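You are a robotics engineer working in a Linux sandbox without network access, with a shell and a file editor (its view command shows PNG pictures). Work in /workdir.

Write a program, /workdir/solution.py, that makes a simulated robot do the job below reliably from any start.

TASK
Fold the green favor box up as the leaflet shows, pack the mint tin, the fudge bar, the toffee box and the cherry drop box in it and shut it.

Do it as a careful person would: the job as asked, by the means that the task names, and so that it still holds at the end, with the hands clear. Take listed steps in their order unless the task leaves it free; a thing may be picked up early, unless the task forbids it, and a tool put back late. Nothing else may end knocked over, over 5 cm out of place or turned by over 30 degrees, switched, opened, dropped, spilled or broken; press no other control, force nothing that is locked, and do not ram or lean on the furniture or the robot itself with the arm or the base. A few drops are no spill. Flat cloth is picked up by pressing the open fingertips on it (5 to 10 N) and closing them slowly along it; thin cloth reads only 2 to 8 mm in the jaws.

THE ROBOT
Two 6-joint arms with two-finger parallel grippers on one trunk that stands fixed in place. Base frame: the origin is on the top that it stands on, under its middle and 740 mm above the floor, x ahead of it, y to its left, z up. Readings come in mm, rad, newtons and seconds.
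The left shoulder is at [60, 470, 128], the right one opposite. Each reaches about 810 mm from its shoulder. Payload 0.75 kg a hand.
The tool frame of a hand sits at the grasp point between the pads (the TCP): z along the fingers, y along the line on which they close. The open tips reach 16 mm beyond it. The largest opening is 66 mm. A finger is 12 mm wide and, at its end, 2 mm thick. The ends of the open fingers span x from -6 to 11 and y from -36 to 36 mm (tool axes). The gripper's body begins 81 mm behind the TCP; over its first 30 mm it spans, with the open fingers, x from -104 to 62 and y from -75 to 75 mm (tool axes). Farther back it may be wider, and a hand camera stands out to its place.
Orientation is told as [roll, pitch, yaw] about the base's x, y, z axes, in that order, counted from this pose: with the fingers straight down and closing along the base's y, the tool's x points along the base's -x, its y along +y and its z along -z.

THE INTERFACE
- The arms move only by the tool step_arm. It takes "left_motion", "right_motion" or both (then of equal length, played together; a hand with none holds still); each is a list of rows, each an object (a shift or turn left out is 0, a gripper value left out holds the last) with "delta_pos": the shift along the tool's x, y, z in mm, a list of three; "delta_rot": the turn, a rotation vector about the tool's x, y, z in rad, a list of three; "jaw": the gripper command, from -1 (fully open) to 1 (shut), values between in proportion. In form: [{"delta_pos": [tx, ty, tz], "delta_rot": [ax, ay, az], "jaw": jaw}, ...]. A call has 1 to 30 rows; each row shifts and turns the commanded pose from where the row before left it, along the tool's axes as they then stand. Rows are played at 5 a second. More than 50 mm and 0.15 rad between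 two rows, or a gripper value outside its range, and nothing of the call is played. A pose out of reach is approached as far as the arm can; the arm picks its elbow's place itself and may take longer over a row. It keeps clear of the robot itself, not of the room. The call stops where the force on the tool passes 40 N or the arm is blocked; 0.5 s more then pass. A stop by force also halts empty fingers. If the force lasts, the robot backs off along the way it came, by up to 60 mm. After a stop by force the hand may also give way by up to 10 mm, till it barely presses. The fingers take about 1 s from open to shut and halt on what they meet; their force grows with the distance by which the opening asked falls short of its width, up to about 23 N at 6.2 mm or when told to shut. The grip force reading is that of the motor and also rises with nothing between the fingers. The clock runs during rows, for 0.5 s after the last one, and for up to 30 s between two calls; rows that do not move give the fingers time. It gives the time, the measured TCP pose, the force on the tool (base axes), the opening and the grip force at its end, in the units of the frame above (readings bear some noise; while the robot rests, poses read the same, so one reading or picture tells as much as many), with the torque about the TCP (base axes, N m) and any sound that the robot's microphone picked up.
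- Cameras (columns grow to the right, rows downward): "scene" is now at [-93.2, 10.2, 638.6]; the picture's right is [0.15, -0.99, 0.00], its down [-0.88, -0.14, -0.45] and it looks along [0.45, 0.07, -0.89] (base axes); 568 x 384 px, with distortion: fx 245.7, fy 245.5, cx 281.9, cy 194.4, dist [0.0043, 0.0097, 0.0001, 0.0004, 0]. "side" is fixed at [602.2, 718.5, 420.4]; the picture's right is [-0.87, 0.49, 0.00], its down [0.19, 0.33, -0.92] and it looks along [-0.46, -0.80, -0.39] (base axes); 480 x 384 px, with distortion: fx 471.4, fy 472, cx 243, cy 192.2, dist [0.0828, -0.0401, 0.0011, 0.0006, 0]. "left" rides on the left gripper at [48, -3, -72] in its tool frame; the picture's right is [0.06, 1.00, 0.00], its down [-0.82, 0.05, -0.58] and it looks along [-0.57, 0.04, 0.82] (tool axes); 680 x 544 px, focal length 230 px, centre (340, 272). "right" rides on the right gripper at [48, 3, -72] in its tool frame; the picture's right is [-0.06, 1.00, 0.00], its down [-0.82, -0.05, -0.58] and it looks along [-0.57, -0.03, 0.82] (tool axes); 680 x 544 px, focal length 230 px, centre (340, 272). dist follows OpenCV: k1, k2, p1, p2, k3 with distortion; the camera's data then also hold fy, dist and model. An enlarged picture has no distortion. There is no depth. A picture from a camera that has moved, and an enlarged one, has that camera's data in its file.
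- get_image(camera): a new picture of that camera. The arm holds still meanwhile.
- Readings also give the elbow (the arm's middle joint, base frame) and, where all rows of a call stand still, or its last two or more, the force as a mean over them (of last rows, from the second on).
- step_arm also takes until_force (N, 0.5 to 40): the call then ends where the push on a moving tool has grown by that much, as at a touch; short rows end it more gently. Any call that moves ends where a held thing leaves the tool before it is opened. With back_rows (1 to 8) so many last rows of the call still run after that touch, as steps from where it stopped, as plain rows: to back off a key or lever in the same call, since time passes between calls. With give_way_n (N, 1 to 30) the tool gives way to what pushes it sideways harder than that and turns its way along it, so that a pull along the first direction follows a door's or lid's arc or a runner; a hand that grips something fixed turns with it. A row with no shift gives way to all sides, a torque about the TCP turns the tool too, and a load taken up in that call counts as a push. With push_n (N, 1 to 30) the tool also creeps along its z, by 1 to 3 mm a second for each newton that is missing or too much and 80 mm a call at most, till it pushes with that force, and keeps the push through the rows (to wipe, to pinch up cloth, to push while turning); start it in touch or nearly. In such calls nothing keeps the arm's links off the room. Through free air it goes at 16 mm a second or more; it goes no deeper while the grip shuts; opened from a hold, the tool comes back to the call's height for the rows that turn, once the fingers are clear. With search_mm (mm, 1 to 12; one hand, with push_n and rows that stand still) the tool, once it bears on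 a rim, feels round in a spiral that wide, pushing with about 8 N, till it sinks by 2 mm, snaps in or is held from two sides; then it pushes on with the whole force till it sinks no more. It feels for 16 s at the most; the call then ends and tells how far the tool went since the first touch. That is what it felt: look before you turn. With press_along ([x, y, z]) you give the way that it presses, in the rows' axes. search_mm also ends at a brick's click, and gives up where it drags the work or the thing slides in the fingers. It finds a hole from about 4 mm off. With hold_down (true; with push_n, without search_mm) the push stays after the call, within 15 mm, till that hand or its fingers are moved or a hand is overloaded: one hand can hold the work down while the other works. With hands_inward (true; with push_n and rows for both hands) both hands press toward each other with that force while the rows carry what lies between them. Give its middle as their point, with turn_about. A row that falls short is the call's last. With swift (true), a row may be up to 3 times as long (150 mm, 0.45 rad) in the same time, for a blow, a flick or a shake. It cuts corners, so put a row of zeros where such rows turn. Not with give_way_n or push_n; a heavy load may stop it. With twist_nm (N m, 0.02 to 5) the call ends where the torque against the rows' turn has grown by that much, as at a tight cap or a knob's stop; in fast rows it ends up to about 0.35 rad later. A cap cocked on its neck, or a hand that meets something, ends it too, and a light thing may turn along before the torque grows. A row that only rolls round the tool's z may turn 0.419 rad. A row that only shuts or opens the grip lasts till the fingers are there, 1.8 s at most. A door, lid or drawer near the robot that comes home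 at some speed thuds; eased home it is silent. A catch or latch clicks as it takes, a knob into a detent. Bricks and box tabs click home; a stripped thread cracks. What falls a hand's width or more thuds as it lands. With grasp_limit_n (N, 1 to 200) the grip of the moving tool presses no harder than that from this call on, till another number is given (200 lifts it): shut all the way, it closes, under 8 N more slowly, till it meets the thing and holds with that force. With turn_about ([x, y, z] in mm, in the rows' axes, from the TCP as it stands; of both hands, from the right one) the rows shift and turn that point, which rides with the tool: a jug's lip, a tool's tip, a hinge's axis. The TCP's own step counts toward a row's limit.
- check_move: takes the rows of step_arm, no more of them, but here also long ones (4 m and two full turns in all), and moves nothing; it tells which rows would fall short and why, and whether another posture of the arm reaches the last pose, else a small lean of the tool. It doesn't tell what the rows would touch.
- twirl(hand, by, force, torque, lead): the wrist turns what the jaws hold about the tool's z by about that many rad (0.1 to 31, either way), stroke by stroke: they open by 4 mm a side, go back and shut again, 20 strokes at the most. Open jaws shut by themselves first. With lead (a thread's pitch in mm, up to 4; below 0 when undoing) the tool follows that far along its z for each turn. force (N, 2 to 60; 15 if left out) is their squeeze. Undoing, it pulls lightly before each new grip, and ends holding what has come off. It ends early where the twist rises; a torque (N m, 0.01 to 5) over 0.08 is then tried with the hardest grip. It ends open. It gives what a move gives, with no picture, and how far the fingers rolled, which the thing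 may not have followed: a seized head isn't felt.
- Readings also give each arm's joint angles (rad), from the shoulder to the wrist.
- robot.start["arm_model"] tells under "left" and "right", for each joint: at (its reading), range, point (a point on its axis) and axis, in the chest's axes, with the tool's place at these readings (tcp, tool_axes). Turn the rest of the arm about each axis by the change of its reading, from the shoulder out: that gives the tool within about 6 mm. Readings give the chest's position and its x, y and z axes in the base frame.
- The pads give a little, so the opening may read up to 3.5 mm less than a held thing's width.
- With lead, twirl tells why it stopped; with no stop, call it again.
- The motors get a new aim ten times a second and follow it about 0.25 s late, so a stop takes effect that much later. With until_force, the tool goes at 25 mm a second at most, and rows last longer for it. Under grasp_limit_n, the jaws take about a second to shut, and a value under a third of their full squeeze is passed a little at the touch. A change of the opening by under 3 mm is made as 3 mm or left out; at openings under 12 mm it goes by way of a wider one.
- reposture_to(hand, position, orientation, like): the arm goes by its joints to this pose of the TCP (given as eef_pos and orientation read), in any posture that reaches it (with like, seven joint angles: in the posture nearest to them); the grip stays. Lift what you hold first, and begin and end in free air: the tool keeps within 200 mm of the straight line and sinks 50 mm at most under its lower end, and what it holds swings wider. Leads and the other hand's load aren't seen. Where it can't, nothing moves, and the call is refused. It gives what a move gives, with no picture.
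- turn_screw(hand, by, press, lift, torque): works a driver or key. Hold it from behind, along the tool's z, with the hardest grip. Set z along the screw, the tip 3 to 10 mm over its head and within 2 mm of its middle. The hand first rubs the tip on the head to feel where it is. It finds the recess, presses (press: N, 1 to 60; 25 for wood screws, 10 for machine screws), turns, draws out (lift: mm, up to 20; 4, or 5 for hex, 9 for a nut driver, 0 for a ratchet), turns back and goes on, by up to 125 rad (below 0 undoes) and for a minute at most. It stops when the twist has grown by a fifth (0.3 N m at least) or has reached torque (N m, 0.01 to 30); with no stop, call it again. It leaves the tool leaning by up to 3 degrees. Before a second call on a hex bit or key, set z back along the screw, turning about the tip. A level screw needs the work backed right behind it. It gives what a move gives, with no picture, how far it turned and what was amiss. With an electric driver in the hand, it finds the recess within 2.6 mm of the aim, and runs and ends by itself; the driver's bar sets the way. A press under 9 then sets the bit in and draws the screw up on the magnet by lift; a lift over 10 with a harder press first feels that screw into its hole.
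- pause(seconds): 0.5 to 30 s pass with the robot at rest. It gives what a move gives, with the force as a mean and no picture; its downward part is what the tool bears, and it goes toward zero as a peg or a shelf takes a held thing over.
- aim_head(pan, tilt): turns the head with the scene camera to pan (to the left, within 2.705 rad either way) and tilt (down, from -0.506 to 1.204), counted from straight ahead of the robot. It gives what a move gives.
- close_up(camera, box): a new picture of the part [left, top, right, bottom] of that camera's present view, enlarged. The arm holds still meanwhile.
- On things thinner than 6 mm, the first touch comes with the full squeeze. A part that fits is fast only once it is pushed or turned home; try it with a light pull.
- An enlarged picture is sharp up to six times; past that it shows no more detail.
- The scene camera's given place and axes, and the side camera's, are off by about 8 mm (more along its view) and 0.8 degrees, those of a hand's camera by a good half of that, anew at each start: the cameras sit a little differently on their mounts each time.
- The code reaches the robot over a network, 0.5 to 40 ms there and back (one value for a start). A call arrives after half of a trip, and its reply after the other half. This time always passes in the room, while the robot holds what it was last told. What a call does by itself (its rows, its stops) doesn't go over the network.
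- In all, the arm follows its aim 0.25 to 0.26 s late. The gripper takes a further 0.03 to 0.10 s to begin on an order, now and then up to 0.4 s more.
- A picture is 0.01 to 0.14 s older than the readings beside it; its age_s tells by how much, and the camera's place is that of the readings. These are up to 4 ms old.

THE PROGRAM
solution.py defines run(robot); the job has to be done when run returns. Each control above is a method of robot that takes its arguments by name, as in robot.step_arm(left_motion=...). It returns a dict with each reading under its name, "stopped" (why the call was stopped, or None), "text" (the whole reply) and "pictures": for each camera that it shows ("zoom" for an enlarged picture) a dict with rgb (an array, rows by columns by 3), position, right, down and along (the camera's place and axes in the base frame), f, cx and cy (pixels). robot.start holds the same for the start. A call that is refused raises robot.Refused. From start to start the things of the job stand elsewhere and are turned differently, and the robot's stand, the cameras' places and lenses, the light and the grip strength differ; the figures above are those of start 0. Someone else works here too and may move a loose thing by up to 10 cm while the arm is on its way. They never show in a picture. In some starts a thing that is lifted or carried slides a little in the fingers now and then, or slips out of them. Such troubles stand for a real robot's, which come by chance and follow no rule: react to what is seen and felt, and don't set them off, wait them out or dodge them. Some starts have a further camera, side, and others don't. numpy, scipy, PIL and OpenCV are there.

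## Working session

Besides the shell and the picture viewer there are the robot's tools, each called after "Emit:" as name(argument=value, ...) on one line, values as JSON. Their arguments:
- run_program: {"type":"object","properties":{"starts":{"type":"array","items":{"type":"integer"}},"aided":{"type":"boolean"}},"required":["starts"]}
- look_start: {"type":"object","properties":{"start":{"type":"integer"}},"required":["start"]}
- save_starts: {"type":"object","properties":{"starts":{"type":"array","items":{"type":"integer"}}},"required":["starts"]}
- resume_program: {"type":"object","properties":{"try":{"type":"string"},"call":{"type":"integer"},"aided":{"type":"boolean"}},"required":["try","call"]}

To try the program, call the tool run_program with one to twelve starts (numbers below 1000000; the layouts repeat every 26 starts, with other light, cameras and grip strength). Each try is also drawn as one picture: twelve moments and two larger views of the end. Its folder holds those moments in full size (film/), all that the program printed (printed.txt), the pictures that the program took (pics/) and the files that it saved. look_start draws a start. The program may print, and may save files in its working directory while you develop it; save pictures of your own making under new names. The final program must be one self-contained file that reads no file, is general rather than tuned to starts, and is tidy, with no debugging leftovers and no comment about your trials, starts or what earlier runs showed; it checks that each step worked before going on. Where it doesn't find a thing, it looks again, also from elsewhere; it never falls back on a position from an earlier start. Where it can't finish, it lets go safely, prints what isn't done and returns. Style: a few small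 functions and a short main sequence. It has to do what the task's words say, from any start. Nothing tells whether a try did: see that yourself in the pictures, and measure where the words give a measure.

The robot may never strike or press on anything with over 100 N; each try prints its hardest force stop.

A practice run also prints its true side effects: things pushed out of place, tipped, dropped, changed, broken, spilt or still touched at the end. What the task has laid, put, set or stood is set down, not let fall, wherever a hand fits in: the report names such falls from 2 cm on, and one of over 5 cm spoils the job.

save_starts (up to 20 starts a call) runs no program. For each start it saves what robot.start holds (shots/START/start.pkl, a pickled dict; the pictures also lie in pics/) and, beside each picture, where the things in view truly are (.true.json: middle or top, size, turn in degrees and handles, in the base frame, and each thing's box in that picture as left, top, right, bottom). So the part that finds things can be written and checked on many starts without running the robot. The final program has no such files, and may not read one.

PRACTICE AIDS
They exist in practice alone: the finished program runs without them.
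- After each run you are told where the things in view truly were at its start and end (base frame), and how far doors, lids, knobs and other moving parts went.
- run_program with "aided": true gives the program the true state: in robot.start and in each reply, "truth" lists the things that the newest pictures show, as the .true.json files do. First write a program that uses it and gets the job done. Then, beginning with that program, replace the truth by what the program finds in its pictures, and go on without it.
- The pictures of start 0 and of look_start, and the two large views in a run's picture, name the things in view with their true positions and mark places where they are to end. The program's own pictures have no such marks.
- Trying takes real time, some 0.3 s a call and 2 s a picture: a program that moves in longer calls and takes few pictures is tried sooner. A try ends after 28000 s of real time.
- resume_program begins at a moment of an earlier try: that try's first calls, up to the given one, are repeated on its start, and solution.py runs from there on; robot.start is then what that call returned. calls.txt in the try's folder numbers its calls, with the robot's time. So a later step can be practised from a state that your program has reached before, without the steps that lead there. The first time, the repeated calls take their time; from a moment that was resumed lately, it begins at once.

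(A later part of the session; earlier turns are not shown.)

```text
truly, at the end (base frame, mm): green favor box middle [237.0, 1.0, 2.0], turned -93.0 degrees; mint tin middle [266.0, -47.0, 12.0], turned -93.0 degrees; green favor box inside top [241.0, 1.0, 3.0], turned -93.0 degrees; fudge bar middle [274.0, 34.0, 12.0], turned -93.0 degrees; toffee box middle [231.0, 43.0, 12.0], turned -92.0 degrees; cherry drop box middle [223.0, -35.0, 12.0], turned -94.0 degrees; green favor box right wall top middle [232.0, -89.0, 54.0], turned to 91.2 degrees (shut 90.0, open 0.0); green favor box left wall top middle [242.0, 91.0, 55.0], turned to 88.4 degrees (shut 90.0, open 0.0); green favor box right back ear middle [262.0, -91.0, 26.0], turned to 89.5 degrees (shut 90.0, open 0.0); green favor box right outer wall middle [232.0, -93.0, 28.0], turned to 89.5 degrees (shut 90.0, open 0.0); green favor box left outer wall middle [242.0, 94.0, 28.0], turned to 89.5 degrees (shut 90.0, open 0.0); green favor box left back ear middle [272.0, 89.0, 26.0], turned to 89.5 degrees (shut 90.0, open 0.0); green favor box right inner wall middle [232.0, -85.0, 28.0], turned to 88.0 degrees (shut 90.0, open 0.0); green favor box right lid wing middle [232.0, -82.0, 33.0], turned to 88.7 degrees (shut 90.0, open 0.0); green favor box left inner wall middle [242.0, 87.0, 29.0], turned to 90.8 degrees (shut 90.0, open 0.0); green favor box left lid wing middle [241.0, 83.0, 33.0], turned to 88.8 degrees (shut 90.0, open 0.0)
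truly, parts that move: green favor box right front ear turns from 90 (shut) to 0 (open) degrees: -0 at the start, -45 to 155.3 on the way, 89.5 at the end; green favor box front wall turns from 90 (shut) to 0 (open) degrees: 0 at the start, 0 to 151 on the way, 89.1 at the end; green favor box right outer wall turns from 90 (shut) to 0 (open) degrees: -0 at the start, -0 to 90.5 on the way, 89.5 at the end; green favor box right wall top turns from 90 (shut) to 0 (open) degrees: 0 at the start, 0 to 98.2 on the way, 91.2 at the end; green favor box right inner wall turns from 90 (shut) to 0 (open) degrees: 0 at the start, 0 to 101.6 on the way, 88 at the end; green favor box right back ear turns from 90 (shut) to 0 (open) degrees: 0 at the start, -68.3 to 152.4 on the way, 89.5 at the end; green favor box left front ear turns from 90 (shut) to 0 (open) degrees: -0 at the start, -45 to 153.4 on the way, 89.5 at the end; green favor box left inner wall turns from 90 (shut) to 0 (open) degrees: 0 at the start, 0 to 109.7 on the way, 90.8 at the end
Trouble: the fudge bar had to be drawn clear first
Trouble: the toffee box had to be drawn clear first
The box is folded, packed and shut.

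start 95: the program ran to its end; ended at 802 s after 530 calls; force stops 0; side effects: none; picture: runs/087_start95/film.png
truly, at the start (base frame, mm): green favor box middle [273.0, -3.0, 2.0], turned 61.0 degrees; mint tin middle [213.0, -304.0, 9.0], turned -89.0 degrees; green favor box inside top [270.0, -1.0, 3.0], turned 61.0 degrees; fudge bar middle [79.0, -283.0, 9.0], turned -53.0 degrees; toffee box middle [243.0, 235.0, 9.0], turned -169.0 degrees; cherry drop box middle [35.0, 307.0, 9.0], turned -125.0 degrees; green favor box right wall top middle [346.0, 127.0, 2.0], turned to 0.0 degrees (shut 90.0, open 0.0); green favor box right outer wall middle [332.0, 101.0, 2.0], turned to -0.0 degrees (shut 90.0, open 0.0); green favor box right inner wall middle [361.0, 153.0, 2.0], turned to 0.0 degrees (shut 90.0, open 0.0); green favor box left front ear middle [286.0, -141.0, 2.0], turned to -0.0 degrees (shut 90.0, open 0.0); green favor box right back ear middle [260.0, 134.0, 2.0], turned to 0.0 degrees (shut 90.0, open 0.0); green favor box right front ear middle [398.0, 57.0, 2.0], turned to -0.0 degrees (shut 90.0, open 0.0); green favor box left outer wall middle [214.0, -108.0, 2.0], turned to -0.0 degrees (shut 90.0, open 0.0); green favor box front wall middle [343.0, -43.0, 2.0], turned to 0.0 degrees (shut 90.0, open 0.0); green favor box left wall top middle [200.0, -134.0, 2.0], turned to 0.0 degrees (shut 90.0, open 0.0); green favor box left inner wall middle [185.0, -159.0, 2.0], turned to 0.0 degrees (shut 90.0, open 0.0)
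truly, at the end (base frame, mm): green favor box middle [245.0, 2.0, 2.0], turned -94.0 degrees; mint tin middle [274.0, -45.0, 12.0], turned -94.0 degrees; green favor box inside top [249.0, 2.0, 3.0], turned -94.0 degrees; fudge bar middle [282.0, 34.0, 12.0], turned -94.0 degrees; toffee box middle [239.0, 45.0, 12.0], turned -93.0 degrees; cherry drop box middle [232.0, -33.0, 12.0], turned -94.0 degrees; green favor box left wall top middle [251.0, 92.0, 55.0], turned to 90.0 degrees (shut 90.0, open 0.0); green favor box right wall top middle [239.0, -88.0, 55.0], turned to 90.8 degrees (shut 90.0, open 0.0); green favor box left outer wall middle [251.0, 95.0, 28.0], turned to 89.5 degrees (shut 90.0, open 0.0); green favor box right back ear middle [268.0, -90.0, 26.0], turned to 89.5 degrees (shut 90.0, open 0.0); green favor box left back ear middle [281.0, 90.0, 26.0], turned to 89.5 degrees (shut 90.0, open 0.0); green favor box right outer wall middle [238.0, -91.0, 28.0], turned to 89.5 degrees (shut 90.0, open 0.0); green favor box left inner wall middle [250.0, 88.0, 29.0], turned to 89.2 degrees (shut 90.0, open 0.0); green favor box left lid wing middle [250.0, 84.0, 33.0], turned to 88.8 degrees (shut 90.0, open 0.0); green favor box left front ear middle [220.0, 94.0, 27.0], turned to 89.5 degrees (shut 90.0, open 0.0); green favor box right inner wall middle [239.0, -84.0, 28.0], turned to 88.5 degrees (shut 90.0, open 0.0)
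truly, parts that move: green favor box right wall top turns from 90 (shut) to 0 (open) degrees: 0 at the start, 0 to 98.9 on the way, 90.8 at the end; green favor box right outer wall turns from 90 (shut) to 0 (open) degrees: -0 at the start, -0 to 90.5 on the way, 89.5 at the end; green favor box right inner wall turns from 90 (shut) to 0 (open) degrees: 0 at the start, 0 to 109.5 on the way, 88.5 at the end; green favor box left front ear turns from 90 (shut) to 0 (open) degrees: -0 at the start, -27.9 to 151.6 on the way, 89.5 at the end; green favor box right back ear turns from 90 (shut) to 0 (open) degrees: 0 at the start, -71.5 to 151.9 on the way, 89.5 at the end; green favor box right front ear turns from 90 (shut) to 0 (open) degrees: -0 at the start, -27.9 to 153.6 on the way, 89.5 at the end; green favor box left outer wall turns from 90 (shut) to 0 (open) degrees: -0 at the start, -0 to 90.5 on the way, 89.5 at the end; green favor box front wall turns from 90 (shut) to 0 (open) degrees: 0 at the start, 0 to 146.8 on the way, 89.1 at the end
Trouble: the cherry drop box had to be drawn clear first
The box is folded, packed and shut.

start 96: the program ran to its end; ended at 800 s after 540 calls; force stops 0; side effects: none; picture: runs/087_start96/film.png
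truly, at the start (base frame, mm): green favor box middle [190.0, 52.0, 2.0], turned 119.0 degrees; mint tin middle [116.0, -332.0, 9.0], turned -158.0 degrees; green favor box inside top [186.0, 50.0, 3.0], turned 119.0 degrees; fudge bar middle [81.0, -240.0, 9.0], turned 50.0 degrees; toffee box middle [259.0, 279.0, 9.0], turned 176.0 degrees; cherry drop box middle [133.0, 328.0, 9.0], turned 146.0 degrees; green favor box left front ear middle [314.0, -8.0, 2.0], turned to -0.0 degrees (shut 90.0, open 0.0); green favor box left inner wall middle [277.0, -104.0, 2.0], turned to 0.0 degrees (shut 90.0, open 0.0); green favor box left wall top middle [263.0, -79.0, 2.0], turned to 0.0 degrees (shut 90.0, open 0.0); green favor box left outer wall middle [248.0, -53.0, 2.0], turned to -0.0 degrees (shut 90.0, open 0.0); green favor box left back ear middle [176.0, -86.0, 2.0], turned to 0.0 degrees (shut 90.0, open 0.0); green favor box front wall middle [260.0, 91.0, 2.0], turned to 0.0 degrees (shut 90.0, open 0.0); green favor box right front ear middle [204.0, 190.0, 2.0], turned to -0.0 degrees (shut 90.0, open 0.0); green favor box right outer wall middle [131.0, 157.0, 2.0], turned to -0.0 degrees (shut 90.0, open 0.0); green favor box back wall middle [119.0, 13.0, 2.0], turned to -0.0 degrees (shut 90.0, open 0.0); green favor box right wall top middle [117.0, 183.0, 2.0], turned to 0.0 degrees (shut 90.0, open 0.0)
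truly, at the end (base frame, mm): green favor box middle [225.0, 3.0, 2.0], turned -90.0 degrees; mint tin middle [258.0, -42.0, 12.0], turned -89.0 degrees; green favor box inside top [229.0, 3.0, 3.0], turned -90.0 degrees; fudge bar middle [260.0, 41.0, 12.0], turned 90.0 degrees; toffee box middle [216.0, 46.0, 12.0], turned -89.0 degrees; cherry drop box middle [215.0, -34.0, 12.0], turned 91.0 degrees; green favor box left wall top middle [225.0, 93.0, 55.0], turned to 88.8 degrees (shut 90.0, open 0.0); green favor box right wall top middle [226.0, -87.0, 54.0], turned to 91.1 degrees (shut 90.0, open 0.0); green favor box left back ear middle [254.0, 93.0, 26.0], turned to 89.5 degrees (shut 90.0, open 0.0); green favor box left outer wall middle [225.0, 96.0, 28.0], turned to 89.5 degrees (shut 90.0, open 0.0); green favor box left inner wall middle [225.0, 89.0, 29.0], turned to 90.4 degrees (shut 90.0, open 0.0); green favor box left lid wing middle [225.0, 85.0, 33.0], turned to 88.8 degrees (shut 90.0, open 0.0); green favor box right back ear middle [256.0, -87.0, 26.0], turned to 89.5 degrees (shut 90.0, open 0.0); green favor box right outer wall middle [226.0, -91.0, 28.0], turned to 89.5 degrees (shut 90.0, open 0.0); green favor box left front ear middle [194.0, 93.0, 27.0], turned to 89.5 degrees (shut 90.0, open 0.0); green favor box right inner wall middle [226.0, -84.0, 28.0], turned to 88.1 degrees (shut 90.0, open 0.0)
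truly, parts that move: green favor box left front ear turns from 90 (shut) to 0 (open) degrees: -0 at the start, -44.8 to 157.4 on the way, 89.5 at the end; green favor box left inner wall turns from 90 (shut) to 0 (open) degrees: 0 at the start, 0 to 109 on the way, 90.4 at the end; green favor box left wall top turns from 90 (shut) to 0 (open) degrees: 0 at the start, 0 to 99.1 on the way, 88.8 at the end; green favor box left outer wall turns from 90 (shut) to 0 (open) degrees: -0 at the start, -0.2 to 90.5 on the way, 89.5 at the end; green favor box left back ear turns from 90 (shut) to 0 (open) degrees: 0 at the start, -39.3 to 150 on the way, 89.5 at the end; green favor box front wall turns from 90 (shut) to 0 (open) degrees: 0 at the start, 0 to 151 on the way, 89.1 at the end; green favor box right front ear turns from 90 (shut) to 0 (open) degrees: -0 at the start, -44.8 to 156 on the way, 89.5 at the end; green favor box right outer wall turns from 90 (shut) to 0 (open) degrees: -0 at the start, -0 to 90.5 on the way, 89.5 at the end
Trouble: the cherry drop box had to be drawn clear first
Trouble: the mint tin had to be drawn clear first
The box is folded, packed and shut.

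start 97: the program ran to its end; ended at 769 s after 479 calls; force stops 0; side effects: none; picture: runs/087_start97/film.png
truly, at the start (base frame, mm): green favor box middle [246.0, 55.0, 2.0], turned 97.0 degrees; mint tin middle [312.0, -305.0, 9.0], turned 10.0 degrees; green favor box inside top [242.0, 54.0, 3.0], turned 97.0 degrees; fudge bar middle [221.0, -240.0, 9.0], turned -165.0 degrees; toffee box middle [316.0, 339.0, 9.0], turned 43.0 degrees; cherry drop box middle [86.0, 256.0, 9.0], turned -15.0 degrees; green favor box left wall top middle [265.0, -94.0, 2.0], turned to 0.0 degrees (shut 90.0, open 0.0); green favor box left outer wall middle [261.0, -64.0, 2.0], turned to -0.0 degrees (shut 90.0, open 0.0); green favor box left inner wall middle [268.0, -123.0, 2.0], turned to 0.0 degrees (shut 90.0, open 0.0); green favor box left front ear middle [339.0, -48.0, 2.0], turned to -0.0 degrees (shut 90.0, open 0.0); green favor box right front ear middle [311.0, 177.0, 2.0], turned to -0.0 degrees (shut 90.0, open 0.0); green favor box left back ear middle [182.0, -68.0, 2.0], turned to 0.0 degrees (shut 90.0, open 0.0); green favor box right outer wall middle [231.0, 174.0, 2.0], turned to -0.0 degrees (shut 90.0, open 0.0); green favor box front wall middle [326.0, 65.0, 2.0], turned to 0.0 degrees (shut 90.0, open 0.0); green favor box right wall top middle [227.0, 203.0, 2.0], turned to 0.0 degrees (shut 90.0, open 0.0); green favor box right inner wall middle [224.0, 232.0, 2.0], turned to 0.0 degrees (shut 90.0, open 0.0)
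truly, at the end (base frame, mm): green favor box middle [236.0, 3.0, 2.0], turned -92.0 degrees; mint tin middle [267.0, -44.0, 12.0], turned 88.0 degrees; green favor box inside top [240.0, 3.0, 3.0], turned -92.0 degrees; fudge bar middle [272.0, 39.0, 12.0], turned -92.0 degrees; toffee box middle [227.0, 45.0, 12.0], turned -92.0 degrees; cherry drop box middle [224.0, -35.0, 12.0], turned -91.0 degrees; green favor box left wall top middle [239.0, 93.0, 55.0], turned to 90.6 degrees (shut 90.0, open 0.0); green favor box right wall top middle [233.0, -87.0, 55.0], turned to 89.3 degrees (shut 90.0, open 0.0); green favor box left outer wall middle [239.0, 97.0, 28.0], turned to 89.5 degrees (shut 90.0, open 0.0); green favor box left back ear middle [269.0, 92.0, 26.0], turned to 89.5 degrees (shut 90.0, open 0.0); green favor box left inner wall middle [239.0, 89.0, 28.0], turned to 88.7 degrees (shut 90.0, open 0.0); green favor box left lid wing middle [239.0, 86.0, 33.0], turned to 88.8 degrees (shut 90.0, open 0.0); green favor box right back ear middle [263.0, -88.0, 26.0], turned to 89.5 degrees (shut 90.0, open 0.0); green favor box right outer wall middle [233.0, -90.0, 28.0], turned to 89.5 degrees (shut 90.0, open 0.0); green favor box left front ear middle [208.0, 94.0, 27.0], turned to 89.5 degrees (shut 90.0, open 0.0); green favor box right inner wall middle [233.0, -83.0, 29.0], turned to 90.0 degrees (shut 90.0, open 0.0)
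truly, parts that move: green favor box left wall top turns from 90 (shut) to 0 (open) degrees: 0 at the start, 0 to 98.7 on the way, 90.6 at the end; green favor box left outer wall turns from 90 (shut) to 0 (open) degrees: -0 at the start, -0 to 90.5 on the way, 89.5 at the end; green favor box left inner wall turns from 90 (shut) to 0 (open) degrees: 0 at the start, 0 to 110 on the way, 88.7 at the end; green favor box left front ear turns from 90 (shut) to 0 (open) degrees: -0 at the start, -19.1 to 155.3 on the way, 89.5 at the end; green favor box right front ear turns from 90 (shut) to 0 (open) degrees: -0 at the start, -19.1 to 151.4 on the way, 89.5 at the end; green favor box left back ear turns from 90 (shut) to 0 (open) degrees: 0 at the start, -41.1 to 152 on the way, 89.5 at the end; green favor box right outer wall turns from 90 (shut) to 0 (open) degrees: -0 at the start, -0 to 90.5 on the way, 89.5 at the end; green favor box front wall turns from 90 (shut) to 0 (open) degrees: 0 at the start, 0 to 143 on the way, 89.2 at the end
The box is folded, packed and shut.

start 98: the program ran to its end; ended at 818 s after 546 calls; force stops 0; side effects: none; picture: runs/087_start98/film.png
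truly, at the start (base frame, mm): green favor box middle [162.0, 11.0, 2.0], turned 81.0 degrees; mint tin middle [122.0, -286.0, 9.0], turned -12.0 degrees; green favor box inside top [158.0, 11.0, 3.0], turned 81.0 degrees; fudge bar middle [245.0, -244.0, 9.0], turned -134.0 degrees; toffee box middle [2.0, 231.0, 9.0], turned -23.0 degrees; cherry drop box middle [134.0, 340.0, 9.0], turned -162.0 degrees; green favor box left front ear middle [222.0, -114.0, 2.0], turned to -0.0 degrees (shut 90.0, open 0.0); green favor box front wall middle [241.0, -2.0, 2.0], turned to 0.0 degrees (shut 90.0, open 0.0); green favor box right front ear middle [258.0, 110.0, 2.0], turned to -0.0 degrees (shut 90.0, open 0.0); green favor box left outer wall middle [143.0, -108.0, 2.0], turned to -0.0 degrees (shut 90.0, open 0.0); green favor box left wall top middle [139.0, -137.0, 2.0], turned to 0.0 degrees (shut 90.0, open 0.0); green favor box left inner wall middle [134.0, -166.0, 2.0], turned to 0.0 degrees (shut 90.0, open 0.0); green favor box right wall top middle [186.0, 159.0, 2.0], turned to 0.0 degrees (shut 90.0, open 0.0); green favor box right inner wall middle [190.0, 188.0, 2.0], turned to 0.0 degrees (shut 90.0, open 0.0); green favor box right outer wall middle [181.0, 129.0, 2.0], turned to -0.0 degrees (shut 90.0, open 0.0); green favor box left back ear middle [66.0, -89.0, 2.0], turned to 0.0 degrees (shut 90.0, open 0.0)
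truly, at the end (base frame, mm): green favor box middle [222.0, 4.0, 2.0], turned -93.0 degrees; mint tin middle [251.0, -44.0, 12.0], turned -93.0 degrees; green favor box inside top [226.0, 4.0, 3.0], turned -93.0 degrees; fudge bar middle [258.0, 37.0, 12.0], turned -93.0 degrees; toffee box middle [214.0, 46.0, 12.0], turned 86.0 degrees; cherry drop box middle [207.0, -33.0, 12.0], turned -93.0 degrees; green favor box left wall top middle [226.0, 94.0, 55.0], turned to 88.7 degrees (shut 90.0, open 0.0); green favor box right wall top middle [217.0, -86.0, 55.0], turned to 88.1 degrees (shut 90.0, open 0.0); green favor box left back ear middle [256.0, 92.0, 26.0], turned to 89.5 degrees (shut 90.0, open 0.0); green favor box left outer wall middle [227.0, 97.0, 28.0], turned to 89.5 degrees (shut 90.0, open 0.0); green favor box left lid wing middle [225.0, 86.0, 35.0], turned to 88.7 degrees (shut 90.0, open 0.0); green favor box left inner wall middle [226.0, 90.0, 29.0], turned to 90.5 degrees (shut 90.0, open 0.0); green favor box right back ear middle [247.0, -88.0, 26.0], turned to 89.5 degrees (shut 90.0, open 0.0); green favor box right outer wall middle [217.0, -89.0, 28.0], turned to 89.5 degrees (shut 90.0, open 0.0); green favor box left front ear middle [196.0, 96.0, 27.0], turned to 89.5 degrees (shut 90.0, open 0.0); green favor box right lid wing middle [216.0, -78.0, 35.0], turned to 88.7 degrees (shut 90.0, open 0.0)
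truly, parts that move: green favor box left front ear turns from 90 (shut) to 0 (open) degrees: -0 at the start, -51.5 to 152.5 on the way, 89.5 at the end; green favor box front wall turns from 90 (shut) to 0 (open) degrees: 0 at the start, 0 to 152.7 on the way, 89 at the end; green favor box right front ear turns from 90 (shut) to 0 (open) degrees: -0 at the start, -51.5 to 156.5 on the way, 89.5 at the end; green favor box left outer wall turns from 90 (shut) to 0 (open) degrees: -0 at the start, -0 to 90.5 on the way, 89.5 at the end; green favor box left wall top turns from 90 (shut) to 0 (open) degrees: 0 at the start, 0 to 97.9 on the way, 88.7 at the end; green favor box left inner wall turns from 90 (shut) to 0 (open) degrees: 0 at the start, 0 to 108.9 on the way, 90.5 at the end; green favor box right wall top turns from 90 (shut) to 0 (open) degrees: 0 at the start, 0 to 98.3 on the way, 88.1 at the end; green favor box right inner wall turns from 90 (shut) to 0 (open) degrees: 0 at the start, 0 to 109.3 on the way, 91.1 at the end
Trouble: a move was stopped: stopped in row 1 (left hand): the held thing left the tool; the commanded pose is now the measured one
Trouble: the cherry drop box had to be drawn clear first
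The box is folded, packed and shut.

start 99: the program ran to its end; ended at 836 s after 578 calls; force stops 0; side effects: none; picture: runs/087_start99/film.png
truly, at the start (base frame, mm): green favor box middle [171.0, -18.0, 2.0], turned 118.0 degrees; mint tin middle [160.0, -354.0, 9.0], turned -51.0 degrees; green favor box inside top [167.0, -20.0, 3.0], turned 118.0 degrees; fudge bar middle [67.0, -242.0, 9.0], turned 9.0 degrees; toffee box middle [97.0, 300.0, 9.0], turned 151.0 degrees; cherry drop box middle [275.0, 329.0, 9.0], turned 121.0 degrees; green favor box left front ear middle [293.0, -82.0, 2.0], turned to -0.0 degrees (shut 90.0, open 0.0); green favor box left wall top middle [240.0, -151.0, 2.0], turned to 0.0 degrees (shut 90.0, open 0.0); green favor box left inner wall middle [254.0, -177.0, 2.0], turned to 0.0 degrees (shut 90.0, open 0.0); green favor box left outer wall middle [226.0, -125.0, 2.0], turned to -0.0 degrees (shut 90.0, open 0.0); green favor box front wall middle [242.0, 19.0, 2.0], turned to 0.0 degrees (shut 90.0, open 0.0); green favor box left back ear middle [153.0, -155.0, 2.0], turned to 0.0 degrees (shut 90.0, open 0.0); green favor box right front ear middle [188.0, 119.0, 2.0], turned to -0.0 degrees (shut 90.0, open 0.0); green favor box back wall middle [99.0, -56.0, 2.0], turned to -0.0 degrees (shut 90.0, open 0.0); green favor box right outer wall middle [115.0, 88.0, 2.0], turned to -0.0 degrees (shut 90.0, open 0.0); green favor box left lid wing middle [75.0, -182.0, 2.0], turned to 0.0 degrees (shut 90.0, open 0.0)
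truly, at the end (base frame, mm): green favor box middle [246.0, 0.0, 2.0], turned -94.0 degrees; mint tin middle [275.0, -45.0, 12.0], turned -94.0 degrees; green favor box inside top [250.0, 0.0, 3.0], turned -94.0 degrees; fudge bar middle [283.0, 34.0, 12.0], turned 86.0 degrees; toffee box middle [240.0, 41.0, 12.0], turned 87.0 degrees; cherry drop box middle [232.0, -38.0, 12.0], turned 87.0 degrees; green favor box left wall top middle [252.0, 90.0, 55.0], turned to 90.8 degrees (shut 90.0, open 0.0); green favor box right wall top middle [239.0, -90.0, 55.0], turned to 90.9 degrees (shut 90.0, open 0.0); green favor box right back ear middle [269.0, -92.0, 26.0], turned to 89.5 degrees (shut 90.0, open 0.0); green favor box left outer wall middle [253.0, 93.0, 28.0], turned to 89.5 degrees (shut 90.0, open 0.0); green favor box right outer wall middle [239.0, -94.0, 28.0], turned to 89.5 degrees (shut 90.0, open 0.0); green favor box left back ear middle [282.0, 88.0, 26.0], turned to 89.5 degrees (shut 90.0, open 0.0); green favor box left lid wing middle [251.0, 82.0, 35.0], turned to 88.7 degrees (shut 90.0, open 0.0); green favor box left inner wall middle [252.0, 86.0, 28.0], turned to 88.4 degrees (shut 90.0, open 0.0); green favor box right lid wing middle [239.0, -82.0, 35.0], turned to 88.7 degrees (shut 90.0, open 0.0); green favor box right inner wall middle [240.0, -86.0, 28.0], turned to 88.4 degrees (shut 90.0, open 0.0)
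truly, parts that move: green favor box left front ear turns from 90 (shut) to 0 (open) degrees: -0 at the start, -37.4 to 152.9 on the way, 89.5 at the end; green favor box left wall top turns from 90 (shut) to 0 (open) degrees: 0 at the start, 0 to 98.6 on the way, 90.8 at the end; green favor box left inner wall turns from 90 (shut) to 0 (open) degrees: 0 at the start, 0 to 100.7 on the way, 88.4 at the end; green favor box left outer wall turns from 90 (shut) to 0 (open) degrees: -0 at the start, -0 to 90.5 on the way, 89.5 at the end; green favor box front wall turns from 90 (shut) to 0 (open) degrees: 0 at the start, 0 to 149 on the way, 89 at the end; green favor box left back ear turns from 90 (shut) to 0 (open) degrees: 0 at the start, -35.3 to 152.7 on the way, 89.5 at the end; green favor box right front ear turns from 90 (shut) to 0 (open) degrees: -0 at the start, -37.4 to 153.3 on the way, 89.5 at the end; green favor box back wall turns from 90 (shut) to 0 (open) degrees: -0 at the start, -0.1 to 157.1 on the way, 91.4 at the end
Trouble: the mint tin had to be drawn clear first
Trouble: the toffee box had to be drawn clear first
The box is folded, packed and shut.

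start 100: the program ran to its end; ended at 720 s after 448 calls; force stops 0; side effects: none; picture: runs/087_start100/film.png
truly, at the start (base frame, mm): green favor box middle [155.0, 23.0, 2.0], turned 79.0 degrees; mint tin middle [296.0, -265.0, 9.0], turned 15.0 degrees; green favor box inside top [151.0, 23.0, 3.0], turned 79.0 degrees; fudge bar middle [122.0, -277.0, 9.0], turned 32.0 degrees; toffee box middle [193.0, 320.0, 9.0], turned 40.0 degrees; cherry drop box middle [71.0, 288.0, 9.0], turned 70.0 degrees; green favor box left front ear middle [211.0, -104.0, 2.0], turned to -0.0 degrees (shut 90.0, open 0.0); green favor box right front ear middle [255.0, 119.0, 2.0], turned to -0.0 degrees (shut 90.0, open 0.0); green favor box front wall middle [234.0, 7.0, 2.0], turned to 0.0 degrees (shut 90.0, open 0.0); green favor box right inner wall middle [190.0, 199.0, 2.0], turned to 0.0 degrees (shut 90.0, open 0.0); green favor box right wall top middle [184.0, 170.0, 2.0], turned to 0.0 degrees (shut 90.0, open 0.0); green favor box right outer wall middle [178.0, 140.0, 2.0], turned to -0.0 degrees (shut 90.0, open 0.0); green favor box left outer wall middle [132.0, -95.0, 2.0], turned to -0.0 degrees (shut 90.0, open 0.0); green favor box left wall top middle [127.0, -124.0, 2.0], turned to 0.0 degrees (shut 90.0, open 0.0); green favor box left inner wall middle [121.0, -153.0, 2.0], turned to 0.0 degrees (shut 90.0, open 0.0); green favor box right back ear middle [99.0, 149.0, 2.0], turned to 0.0 degrees (shut 90.0, open 0.0)
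truly, at the end (base frame, mm): green favor box middle [242.0, 2.0, 2.0], turned -91.0 degrees; mint tin middle [273.0, -44.0, 12.0], turned 89.0 degrees; green favor box inside top [246.0, 2.0, 3.0], turned -91.0 degrees; fudge bar middle [277.0, 37.0, 12.0], turned 89.0 degrees; toffee box middle [233.0, 46.0, 12.0], turned 89.0 degrees; cherry drop box middle [229.0, -34.0, 12.0], turned 89.0 degrees; green favor box left wall top middle [244.0, 92.0, 55.0], turned to 91.0 degrees (shut 90.0, open 0.0); green favor box right wall top middle [240.0, -88.0, 55.0], turned to 90.4 degrees (shut 90.0, open 0.0); green favor box left outer wall middle [244.0, 96.0, 28.0], turned to 89.5 degrees (shut 90.0, open 0.0); green favor box left back ear middle [273.0, 91.0, 26.0], turned to 89.5 degrees (shut 90.0, open 0.0); green favor box right back ear middle [270.0, -89.0, 26.0], turned to 89.5 degrees (shut 90.0, open 0.0); green favor box right outer wall middle [240.0, -91.0, 28.0], turned to 89.5 degrees (shut 90.0, open 0.0); green favor box left inner wall middle [243.0, 88.0, 28.0], turned to 88.3 degrees (shut 90.0, open 0.0); green favor box left lid wing middle [244.0, 84.0, 33.0], turned to 88.8 degrees (shut 90.0, open 0.0); green favor box right inner wall middle [240.0, -84.0, 28.0], turned to 88.8 degrees (shut 90.0, open 0.0); green favor box left front ear middle [213.0, 93.0, 27.0], turned to 89.5 degrees (shut 90.0, open 0.0)
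truly, parts that move: green favor box left front ear turns from 90 (shut) to 0 (open) degrees: -0 at the start, -72.2 to 153.7 on the way, 89.5 at the end; green favor box right front ear turns from 90 (shut) to 0 (open) degrees: -0 at the start, -72.2 to 157.2 on the way, 89.5 at the end; green favor box front wall turns from 90 (shut) to 0 (open) degrees: 0 at the start, 0 to 158.9 on the way, 89.1 at the end; green favor box right inner wall turns from 90 (shut) to 0 (open) degrees: 0 at the start, 0 to 108.4 on the way, 88.8 at the end; green favor box right wall top turns from 90 (shut) to 0 (open) degrees: 0 at the start, 0 to 99 on the way, 90.4 at the end; green favor box right outer wall turns from 90 (shut) to 0 (open) degrees: -0 at the start, -0 to 90.5 on the way, 89.5 at the end; green favor box left outer wall turns from 90 (shut) to 0 (open) degrees: -0 at the start, -0 to 90.5 on the way, 89.5 at the end; green favor box left wall top turns from 90 (shut) to 0 (open) degrees: 0 at the start, 0 to 99.1 on the way, 91 at the end
The box is folded, packed and shut.
```

```bash
cd /workdir; python3 dev/ends.py 087; cat dev/ends.py
```

```text
import sys, glob, cv2, numpy as np
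ims=[]
for d in sorted(glob.glob('/workdir/runs/%03d_start*' % int(sys.argv[1]))):
    ps=sorted(glob.glob(d+'/pics/*.png'), key=lambda p:int(p.split('/')[-1].split('_')[0]))
    l=[p for p in ps if p.endswith('left.png')][-1]; z=[p for p in ps if p.endswith('zoom.png')]
    a=cv2.imread(l)[60:330,160:520]; a=(255*(a/255.)**.65).astype(np.uint8)
    b=cv2.imread(z[-1]); b=cv2.resize(b,(360,270)); b=(255*(b/255.)**.75).astype(np.uint8)
    cv2.putText(a,d.split('_')[-1],(4,18),0,.6,(0,0,255),2); ims.append(np.hstack([a,b]))
ims+= [0*ims[0]]*(len(ims)%2)
cv2.imwrite('/workdir/tmp/v.png', np.vstack([np.hstack(ims[i:i+2]) for i in range(0,len(ims),2)]))
```

View /workdir/tmp/v.png

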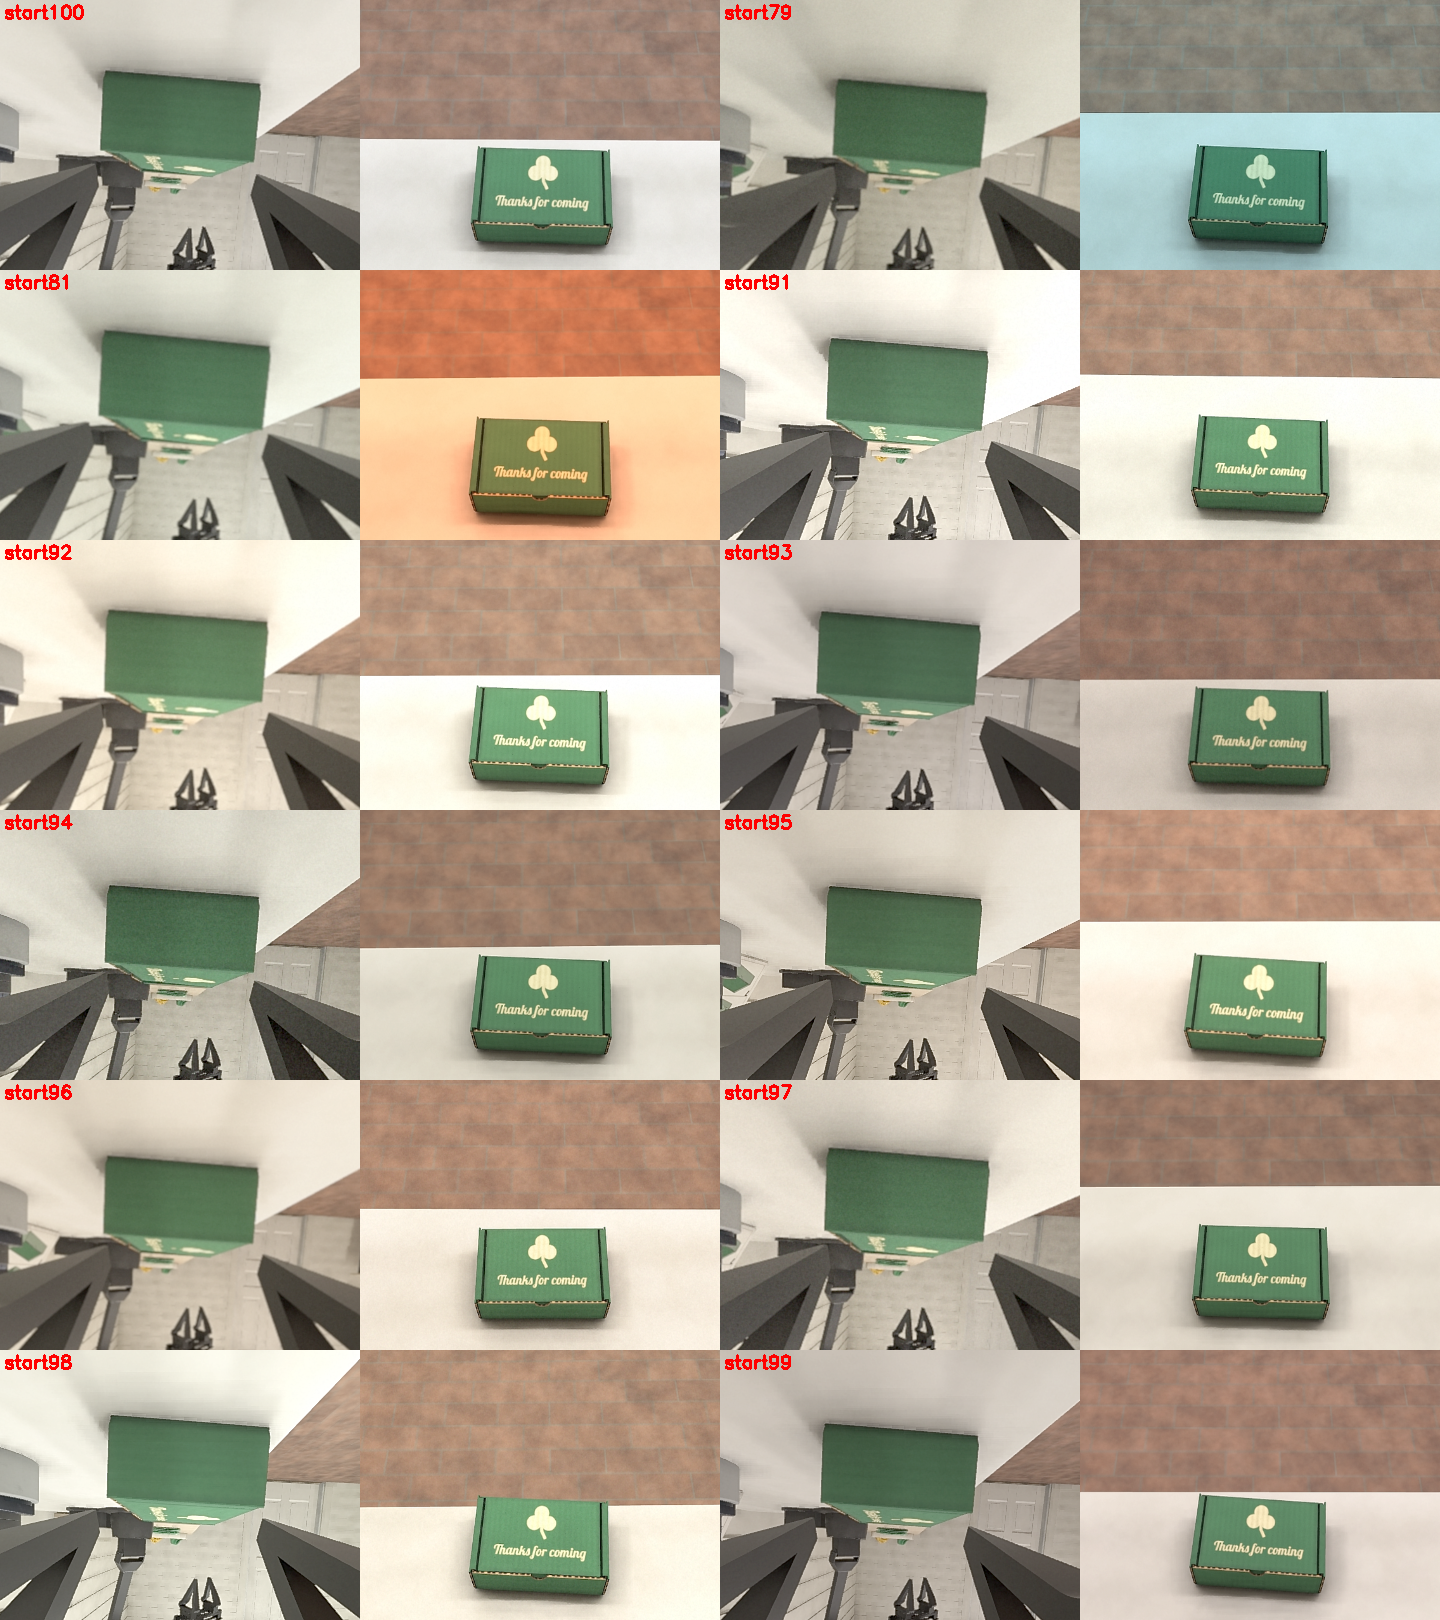

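Emit:
run_program(starts=[101,102,103,104,105,106,107,108,109,110,111,112])

```text
start 101: the program ran to its end; ended at 749 s after 476 calls; force stops 0; side effects: none; picture: runs/088_start101/film.png
truly, at the start (base frame, mm): green favor box middle [212.0, 28.0, 2.0], turned 61.0 degrees; mint tin middle [13.0, -240.0, 9.0], turned -44.0 degrees; green favor box inside top [209.0, 30.0, 3.0], turned 61.0 degrees; fudge bar middle [330.0, -248.0, 9.0], turned 132.0 degrees; toffee box middle [280.0, 373.0, 9.0], turned 145.0 degrees; cherry drop box middle [172.0, 253.0, 9.0], turned -110.0 degrees; green favor box front wall middle [283.0, -10.0, 2.0], turned to 0.0 degrees (shut 90.0, open 0.0); green favor box right inner wall middle [298.0, 185.0, 2.0], turned to 0.0 degrees (shut 90.0, open 0.0); green favor box left front ear middle [227.0, -109.0, 2.0], turned to -0.0 degrees (shut 90.0, open 0.0); green favor box right wall top middle [284.0, 160.0, 2.0], turned to 0.0 degrees (shut 90.0, open 0.0); green favor box right front ear middle [336.0, 90.0, 2.0], turned to -0.0 degrees (shut 90.0, open 0.0); green favor box right outer wall middle [270.0, 133.0, 2.0], turned to -0.0 degrees (shut 90.0, open 0.0); green favor box left outer wall middle [154.0, -77.0, 2.0], turned to -0.0 degrees (shut 90.0, open 0.0); green favor box left wall top middle [140.0, -103.0, 2.0], turned to 0.0 degrees (shut 90.0, open 0.0); green favor box left inner wall middle [126.0, -129.0, 2.0], turned to 0.0 degrees (shut 90.0, open 0.0); green favor box right back ear middle [197.0, 166.0, 2.0], turned to 0.0 degrees (shut 90.0, open 0.0)
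truly, at the end (base frame, mm): green favor box middle [234.0, 8.0, 2.0], turned -92.0 degrees; mint tin middle [264.0, -39.0, 12.0], turned -92.0 degrees; green favor box inside top [238.0, 8.0, 3.0], turned -92.0 degrees; fudge bar middle [271.0, 43.0, 12.0], turned 87.0 degrees; toffee box middle [226.0, 48.0, 12.0], turned 88.0 degrees; cherry drop box middle [221.0, -30.0, 12.0], turned -91.0 degrees; green favor box left wall top middle [238.0, 98.0, 55.0], turned to 90.1 degrees (shut 90.0, open 0.0); green favor box left outer wall middle [238.0, 101.0, 28.0], turned to 89.5 degrees (shut 90.0, open 0.0); green favor box right wall top middle [231.0, -82.0, 55.0], turned to 91.0 degrees (shut 90.0, open 0.0); green favor box left back ear middle [268.0, 97.0, 26.0], turned to 89.5 degrees (shut 90.0, open 0.0); green favor box left inner wall middle [238.0, 94.0, 29.0], turned to 89.1 degrees (shut 90.0, open 0.0); green favor box left lid wing middle [237.0, 90.0, 34.0], turned to 88.7 degrees (shut 90.0, open 0.0); green favor box left front ear middle [207.0, 99.0, 27.0], turned to 89.5 degrees (shut 90.0, open 0.0); green favor box right back ear middle [261.0, -83.0, 26.0], turned to 89.5 degrees (shut 90.0, open 0.0); green favor box right outer wall middle [231.0, -86.0, 28.0], turned to 89.5 degrees (shut 90.0, open 0.0); green favor box right inner wall middle [231.0, -79.0, 28.0], turned to 88.2 degrees (shut 90.0, open 0.0)
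truly, parts that move: green favor box front wall turns from 90 (shut) to 0 (open) degrees: 0 at the start, 0 to 144.9 on the way, 89 at the end; green favor box right inner wall turns from 90 (shut) to 0 (open) degrees: 0 at the start, 0 to 100.5 on the way, 88.2 at the end; green favor box left front ear turns from 90 (shut) to 0 (open) degrees: -0 at the start, -24.1 to 153.2 on the way, 89.5 at the end; green favor box right wall top turns from 90 (shut) to 0 (open) degrees: 0 at the start, 0 to 99 on the way, 91 at the end; green favor box right front ear turns from 90 (shut) to 0 (open) degrees: -0 at the start, -24.1 to 156.3 on the way, 89.5 at the end; green favor box right outer wall turns from 90 (shut) to 0 (open) degrees: -0 at the start, -0 to 90.5 on the way, 89.5 at the end; green favor box left outer wall turns from 90 (shut) to 0 (open) degrees: -0 at the start, -0.1 to 90.5 on the way, 89.5 at the end; green favor box left wall top turns from 90 (shut) to 0 (open) degrees: 0 at the start, 0 to 99.3 on the way, 90.1 at the end
The box is folded, packed and shut.

start 102: the program ran to its end; ended at 807 s after 556 calls; force stops 0; side effects: none; picture: runs/088_start102/film.png
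truly, at the start (base frame, mm): green favor box middle [223.0, -11.0, 2.0], turned 93.0 degrees; mint tin middle [26.0, -306.0, 9.0], turned 116.0 degrees; green favor box inside top [219.0, -11.0, 3.0], turned 93.0 degrees; fudge bar middle [167.0, -274.0, 9.0], turned -66.0 degrees; toffee box middle [62.0, 231.0, 9.0], turned -8.0 degrees; cherry drop box middle [72.0, 339.0, 9.0], turned 111.0 degrees; green favor box right front ear middle [296.0, 107.0, 2.0], turned to -0.0 degrees (shut 90.0, open 0.0); green favor box right outer wall middle [216.0, 109.0, 2.0], turned to -0.0 degrees (shut 90.0, open 0.0); green favor box right wall top middle [215.0, 139.0, 2.0], turned to 0.0 degrees (shut 90.0, open 0.0); green favor box right inner wall middle [213.0, 168.0, 2.0], turned to 0.0 degrees (shut 90.0, open 0.0); green favor box front wall middle [303.0, -7.0, 2.0], turned to 0.0 degrees (shut 90.0, open 0.0); green favor box left front ear middle [308.0, -120.0, 2.0], turned to -0.0 degrees (shut 90.0, open 0.0); green favor box left outer wall middle [230.0, -131.0, 2.0], turned to -0.0 degrees (shut 90.0, open 0.0); green favor box left wall top middle [231.0, -161.0, 2.0], turned to 0.0 degrees (shut 90.0, open 0.0); green favor box right back ear middle [138.0, 98.0, 2.0], turned to 0.0 degrees (shut 90.0, open 0.0); green favor box left inner wall middle [233.0, -190.0, 2.0], turned to 0.0 degrees (shut 90.0, open 0.0)
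truly, at the end (base frame, mm): green favor box middle [240.0, 5.0, 2.0], turned -92.0 degrees; mint tin middle [270.0, -44.0, 12.0], turned 88.0 degrees; green favor box inside top [244.0, 5.0, 3.0], turned -92.0 degrees; fudge bar middle [275.0, 43.0, 12.0], turned -92.0 degrees; toffee box middle [233.0, 47.0, 12.0], turned -92.0 degrees; cherry drop box middle [228.0, -32.0, 12.0], turned 88.0 degrees; green favor box left wall top middle [243.0, 95.0, 55.0], turned to 89.5 degrees (shut 90.0, open 0.0); green favor box right wall top middle [237.0, -85.0, 55.0], turned to 90.1 degrees (shut 90.0, open 0.0); green favor box left outer wall middle [243.0, 99.0, 28.0], turned to 89.5 degrees (shut 90.0, open 0.0); green favor box left back ear middle [273.0, 94.0, 26.0], turned to 89.5 degrees (shut 90.0, open 0.0); green favor box left inner wall middle [243.0, 92.0, 29.0], turned to 89.7 degrees (shut 90.0, open 0.0); green favor box left lid wing middle [243.0, 88.0, 33.0], turned to 88.8 degrees (shut 90.0, open 0.0); green favor box right back ear middle [267.0, -86.0, 26.0], turned to 89.5 degrees (shut 90.0, open 0.0); green favor box right outer wall middle [237.0, -88.0, 28.0], turned to 89.5 degrees (shut 90.0, open 0.0); green favor box left front ear middle [212.0, 96.0, 27.0], turned to 89.5 degrees (shut 90.0, open 0.0); green favor box right inner wall middle [237.0, -81.0, 29.0], turned to 89.1 degrees (shut 90.0, open 0.0)
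truly, parts that move: green favor box right front ear turns from 90 (shut) to 0 (open) degrees: -0 at the start, -30.1 to 152.4 on the way, 89.5 at the end; green favor box right outer wall turns from 90 (shut) to 0 (open) degrees: -0 at the start, -0 to 90.5 on the way, 89.5 at the end; green favor box right wall top turns from 90 (shut) to 0 (open) degrees: 0 at the start, 0 to 98.1 on the way, 90.1 at the end; green favor box right inner wall turns from 90 (shut) to 0 (open) degrees: 0 at the start, 0 to 100.7 on the way, 89.1 at the end; green favor box front wall turns from 90 (shut) to 0 (open) degrees: 0 at the start, 0 to 147.4 on the way, 89.1 at the end; green favor box left front ear turns from 90 (shut) to 0 (open) degrees: -0 at the start, -30.1 to 153.9 on the way, 89.5 at the end; green favor box left outer wall turns from 90 (shut) to 0 (open) degrees: -0 at the start, -0 to 90.4 on the way, 89.5 at the end; green favor box left wall top turns from 90 (shut) to 0 (open) degrees: 0 at the start, 0 to 98.8 on the way, 89.5 at the end
Trouble: the mint tin had to be drawn clear first
Trouble: the cherry drop box had to be drawn clear first
The box is folded, packed and shut.

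start 103: the program ran to its end; ended at 757 s after 467 calls; force stops 0; side effects: none; picture: runs/088_start103/film.png
truly, at the start (base frame, mm): green favor box middle [241.0, -69.0, 2.0], turned 115.0 degrees; mint tin middle [166.0, -320.0, 9.0], turned -142.0 degrees; green favor box inside top [237.0, -71.0, 3.0], turned 115.0 degrees; fudge bar middle [268.0, -503.0, 9.0], turned -46.0 degrees; toffee box middle [283.0, 327.0, 9.0], turned 91.0 degrees; cherry drop box middle [113.0, 264.0, 9.0], turned 177.0 degrees; green favor box left inner wall middle [317.0, -231.0, 2.0], turned to 0.0 degrees (shut 90.0, open 0.0); green favor box left wall top middle [305.0, -205.0, 2.0], turned to 0.0 degrees (shut 90.0, open 0.0); green favor box right front ear middle [264.0, 67.0, 2.0], turned to -0.0 degrees (shut 90.0, open 0.0); green favor box left outer wall middle [292.0, -178.0, 2.0], turned to -0.0 degrees (shut 90.0, open 0.0); green favor box front wall middle [313.0, -35.0, 2.0], turned to 0.0 degrees (shut 90.0, open 0.0); green favor box left front ear middle [361.0, -138.0, 2.0], turned to -0.0 degrees (shut 90.0, open 0.0); green favor box left back ear middle [218.0, -206.0, 2.0], turned to 0.0 degrees (shut 90.0, open 0.0); green favor box right outer wall middle [189.0, 39.0, 2.0], turned to -0.0 degrees (shut 90.0, open 0.0); green favor box right wall top middle [177.0, 66.0, 2.0], turned to 0.0 degrees (shut 90.0, open 0.0); green favor box right inner wall middle [164.0, 93.0, 2.0], turned to 0.0 degrees (shut 90.0, open 0.0)
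truly, at the end (base frame, mm): green favor box middle [243.0, 1.0, 2.0], turned -91.0 degrees; mint tin middle [274.0, -43.0, 12.0], turned -91.0 degrees; green favor box inside top [247.0, 1.0, 3.0], turned -91.0 degrees; fudge bar middle [278.0, 36.0, 12.0], turned 89.0 degrees; toffee box middle [233.0, 42.0, 12.0], turned 90.0 degrees; cherry drop box middle [231.0, -36.0, 12.0], turned 90.0 degrees; green favor box left wall top middle [244.0, 91.0, 55.0], turned to 90.9 degrees (shut 90.0, open 0.0); green favor box right wall top middle [241.0, -89.0, 54.0], turned to 92.0 degrees (shut 90.0, open 0.0); green favor box left outer wall middle [244.0, 94.0, 28.0], turned to 89.5 degrees (shut 90.0, open 0.0); green favor box left back ear middle [274.0, 91.0, 26.0], turned to 89.5 degrees (shut 90.0, open 0.0); green favor box right back ear middle [271.0, -90.0, 26.0], turned to 89.5 degrees (shut 90.0, open 0.0); green favor box right outer wall middle [241.0, -93.0, 28.0], turned to 89.5 degrees (shut 90.0, open 0.0); green favor box left inner wall middle [244.0, 87.0, 28.0], turned to 88.4 degrees (shut 90.0, open 0.0); green favor box left lid wing middle [244.0, 83.0, 34.0], turned to 88.7 degrees (shut 90.0, open 0.0); green favor box left front ear middle [214.0, 92.0, 27.0], turned to 89.5 degrees (shut 90.0, open 0.0); green favor box right inner wall middle [241.0, -85.0, 28.0], turned to 87.2 degrees (shut 90.0, open 0.0)
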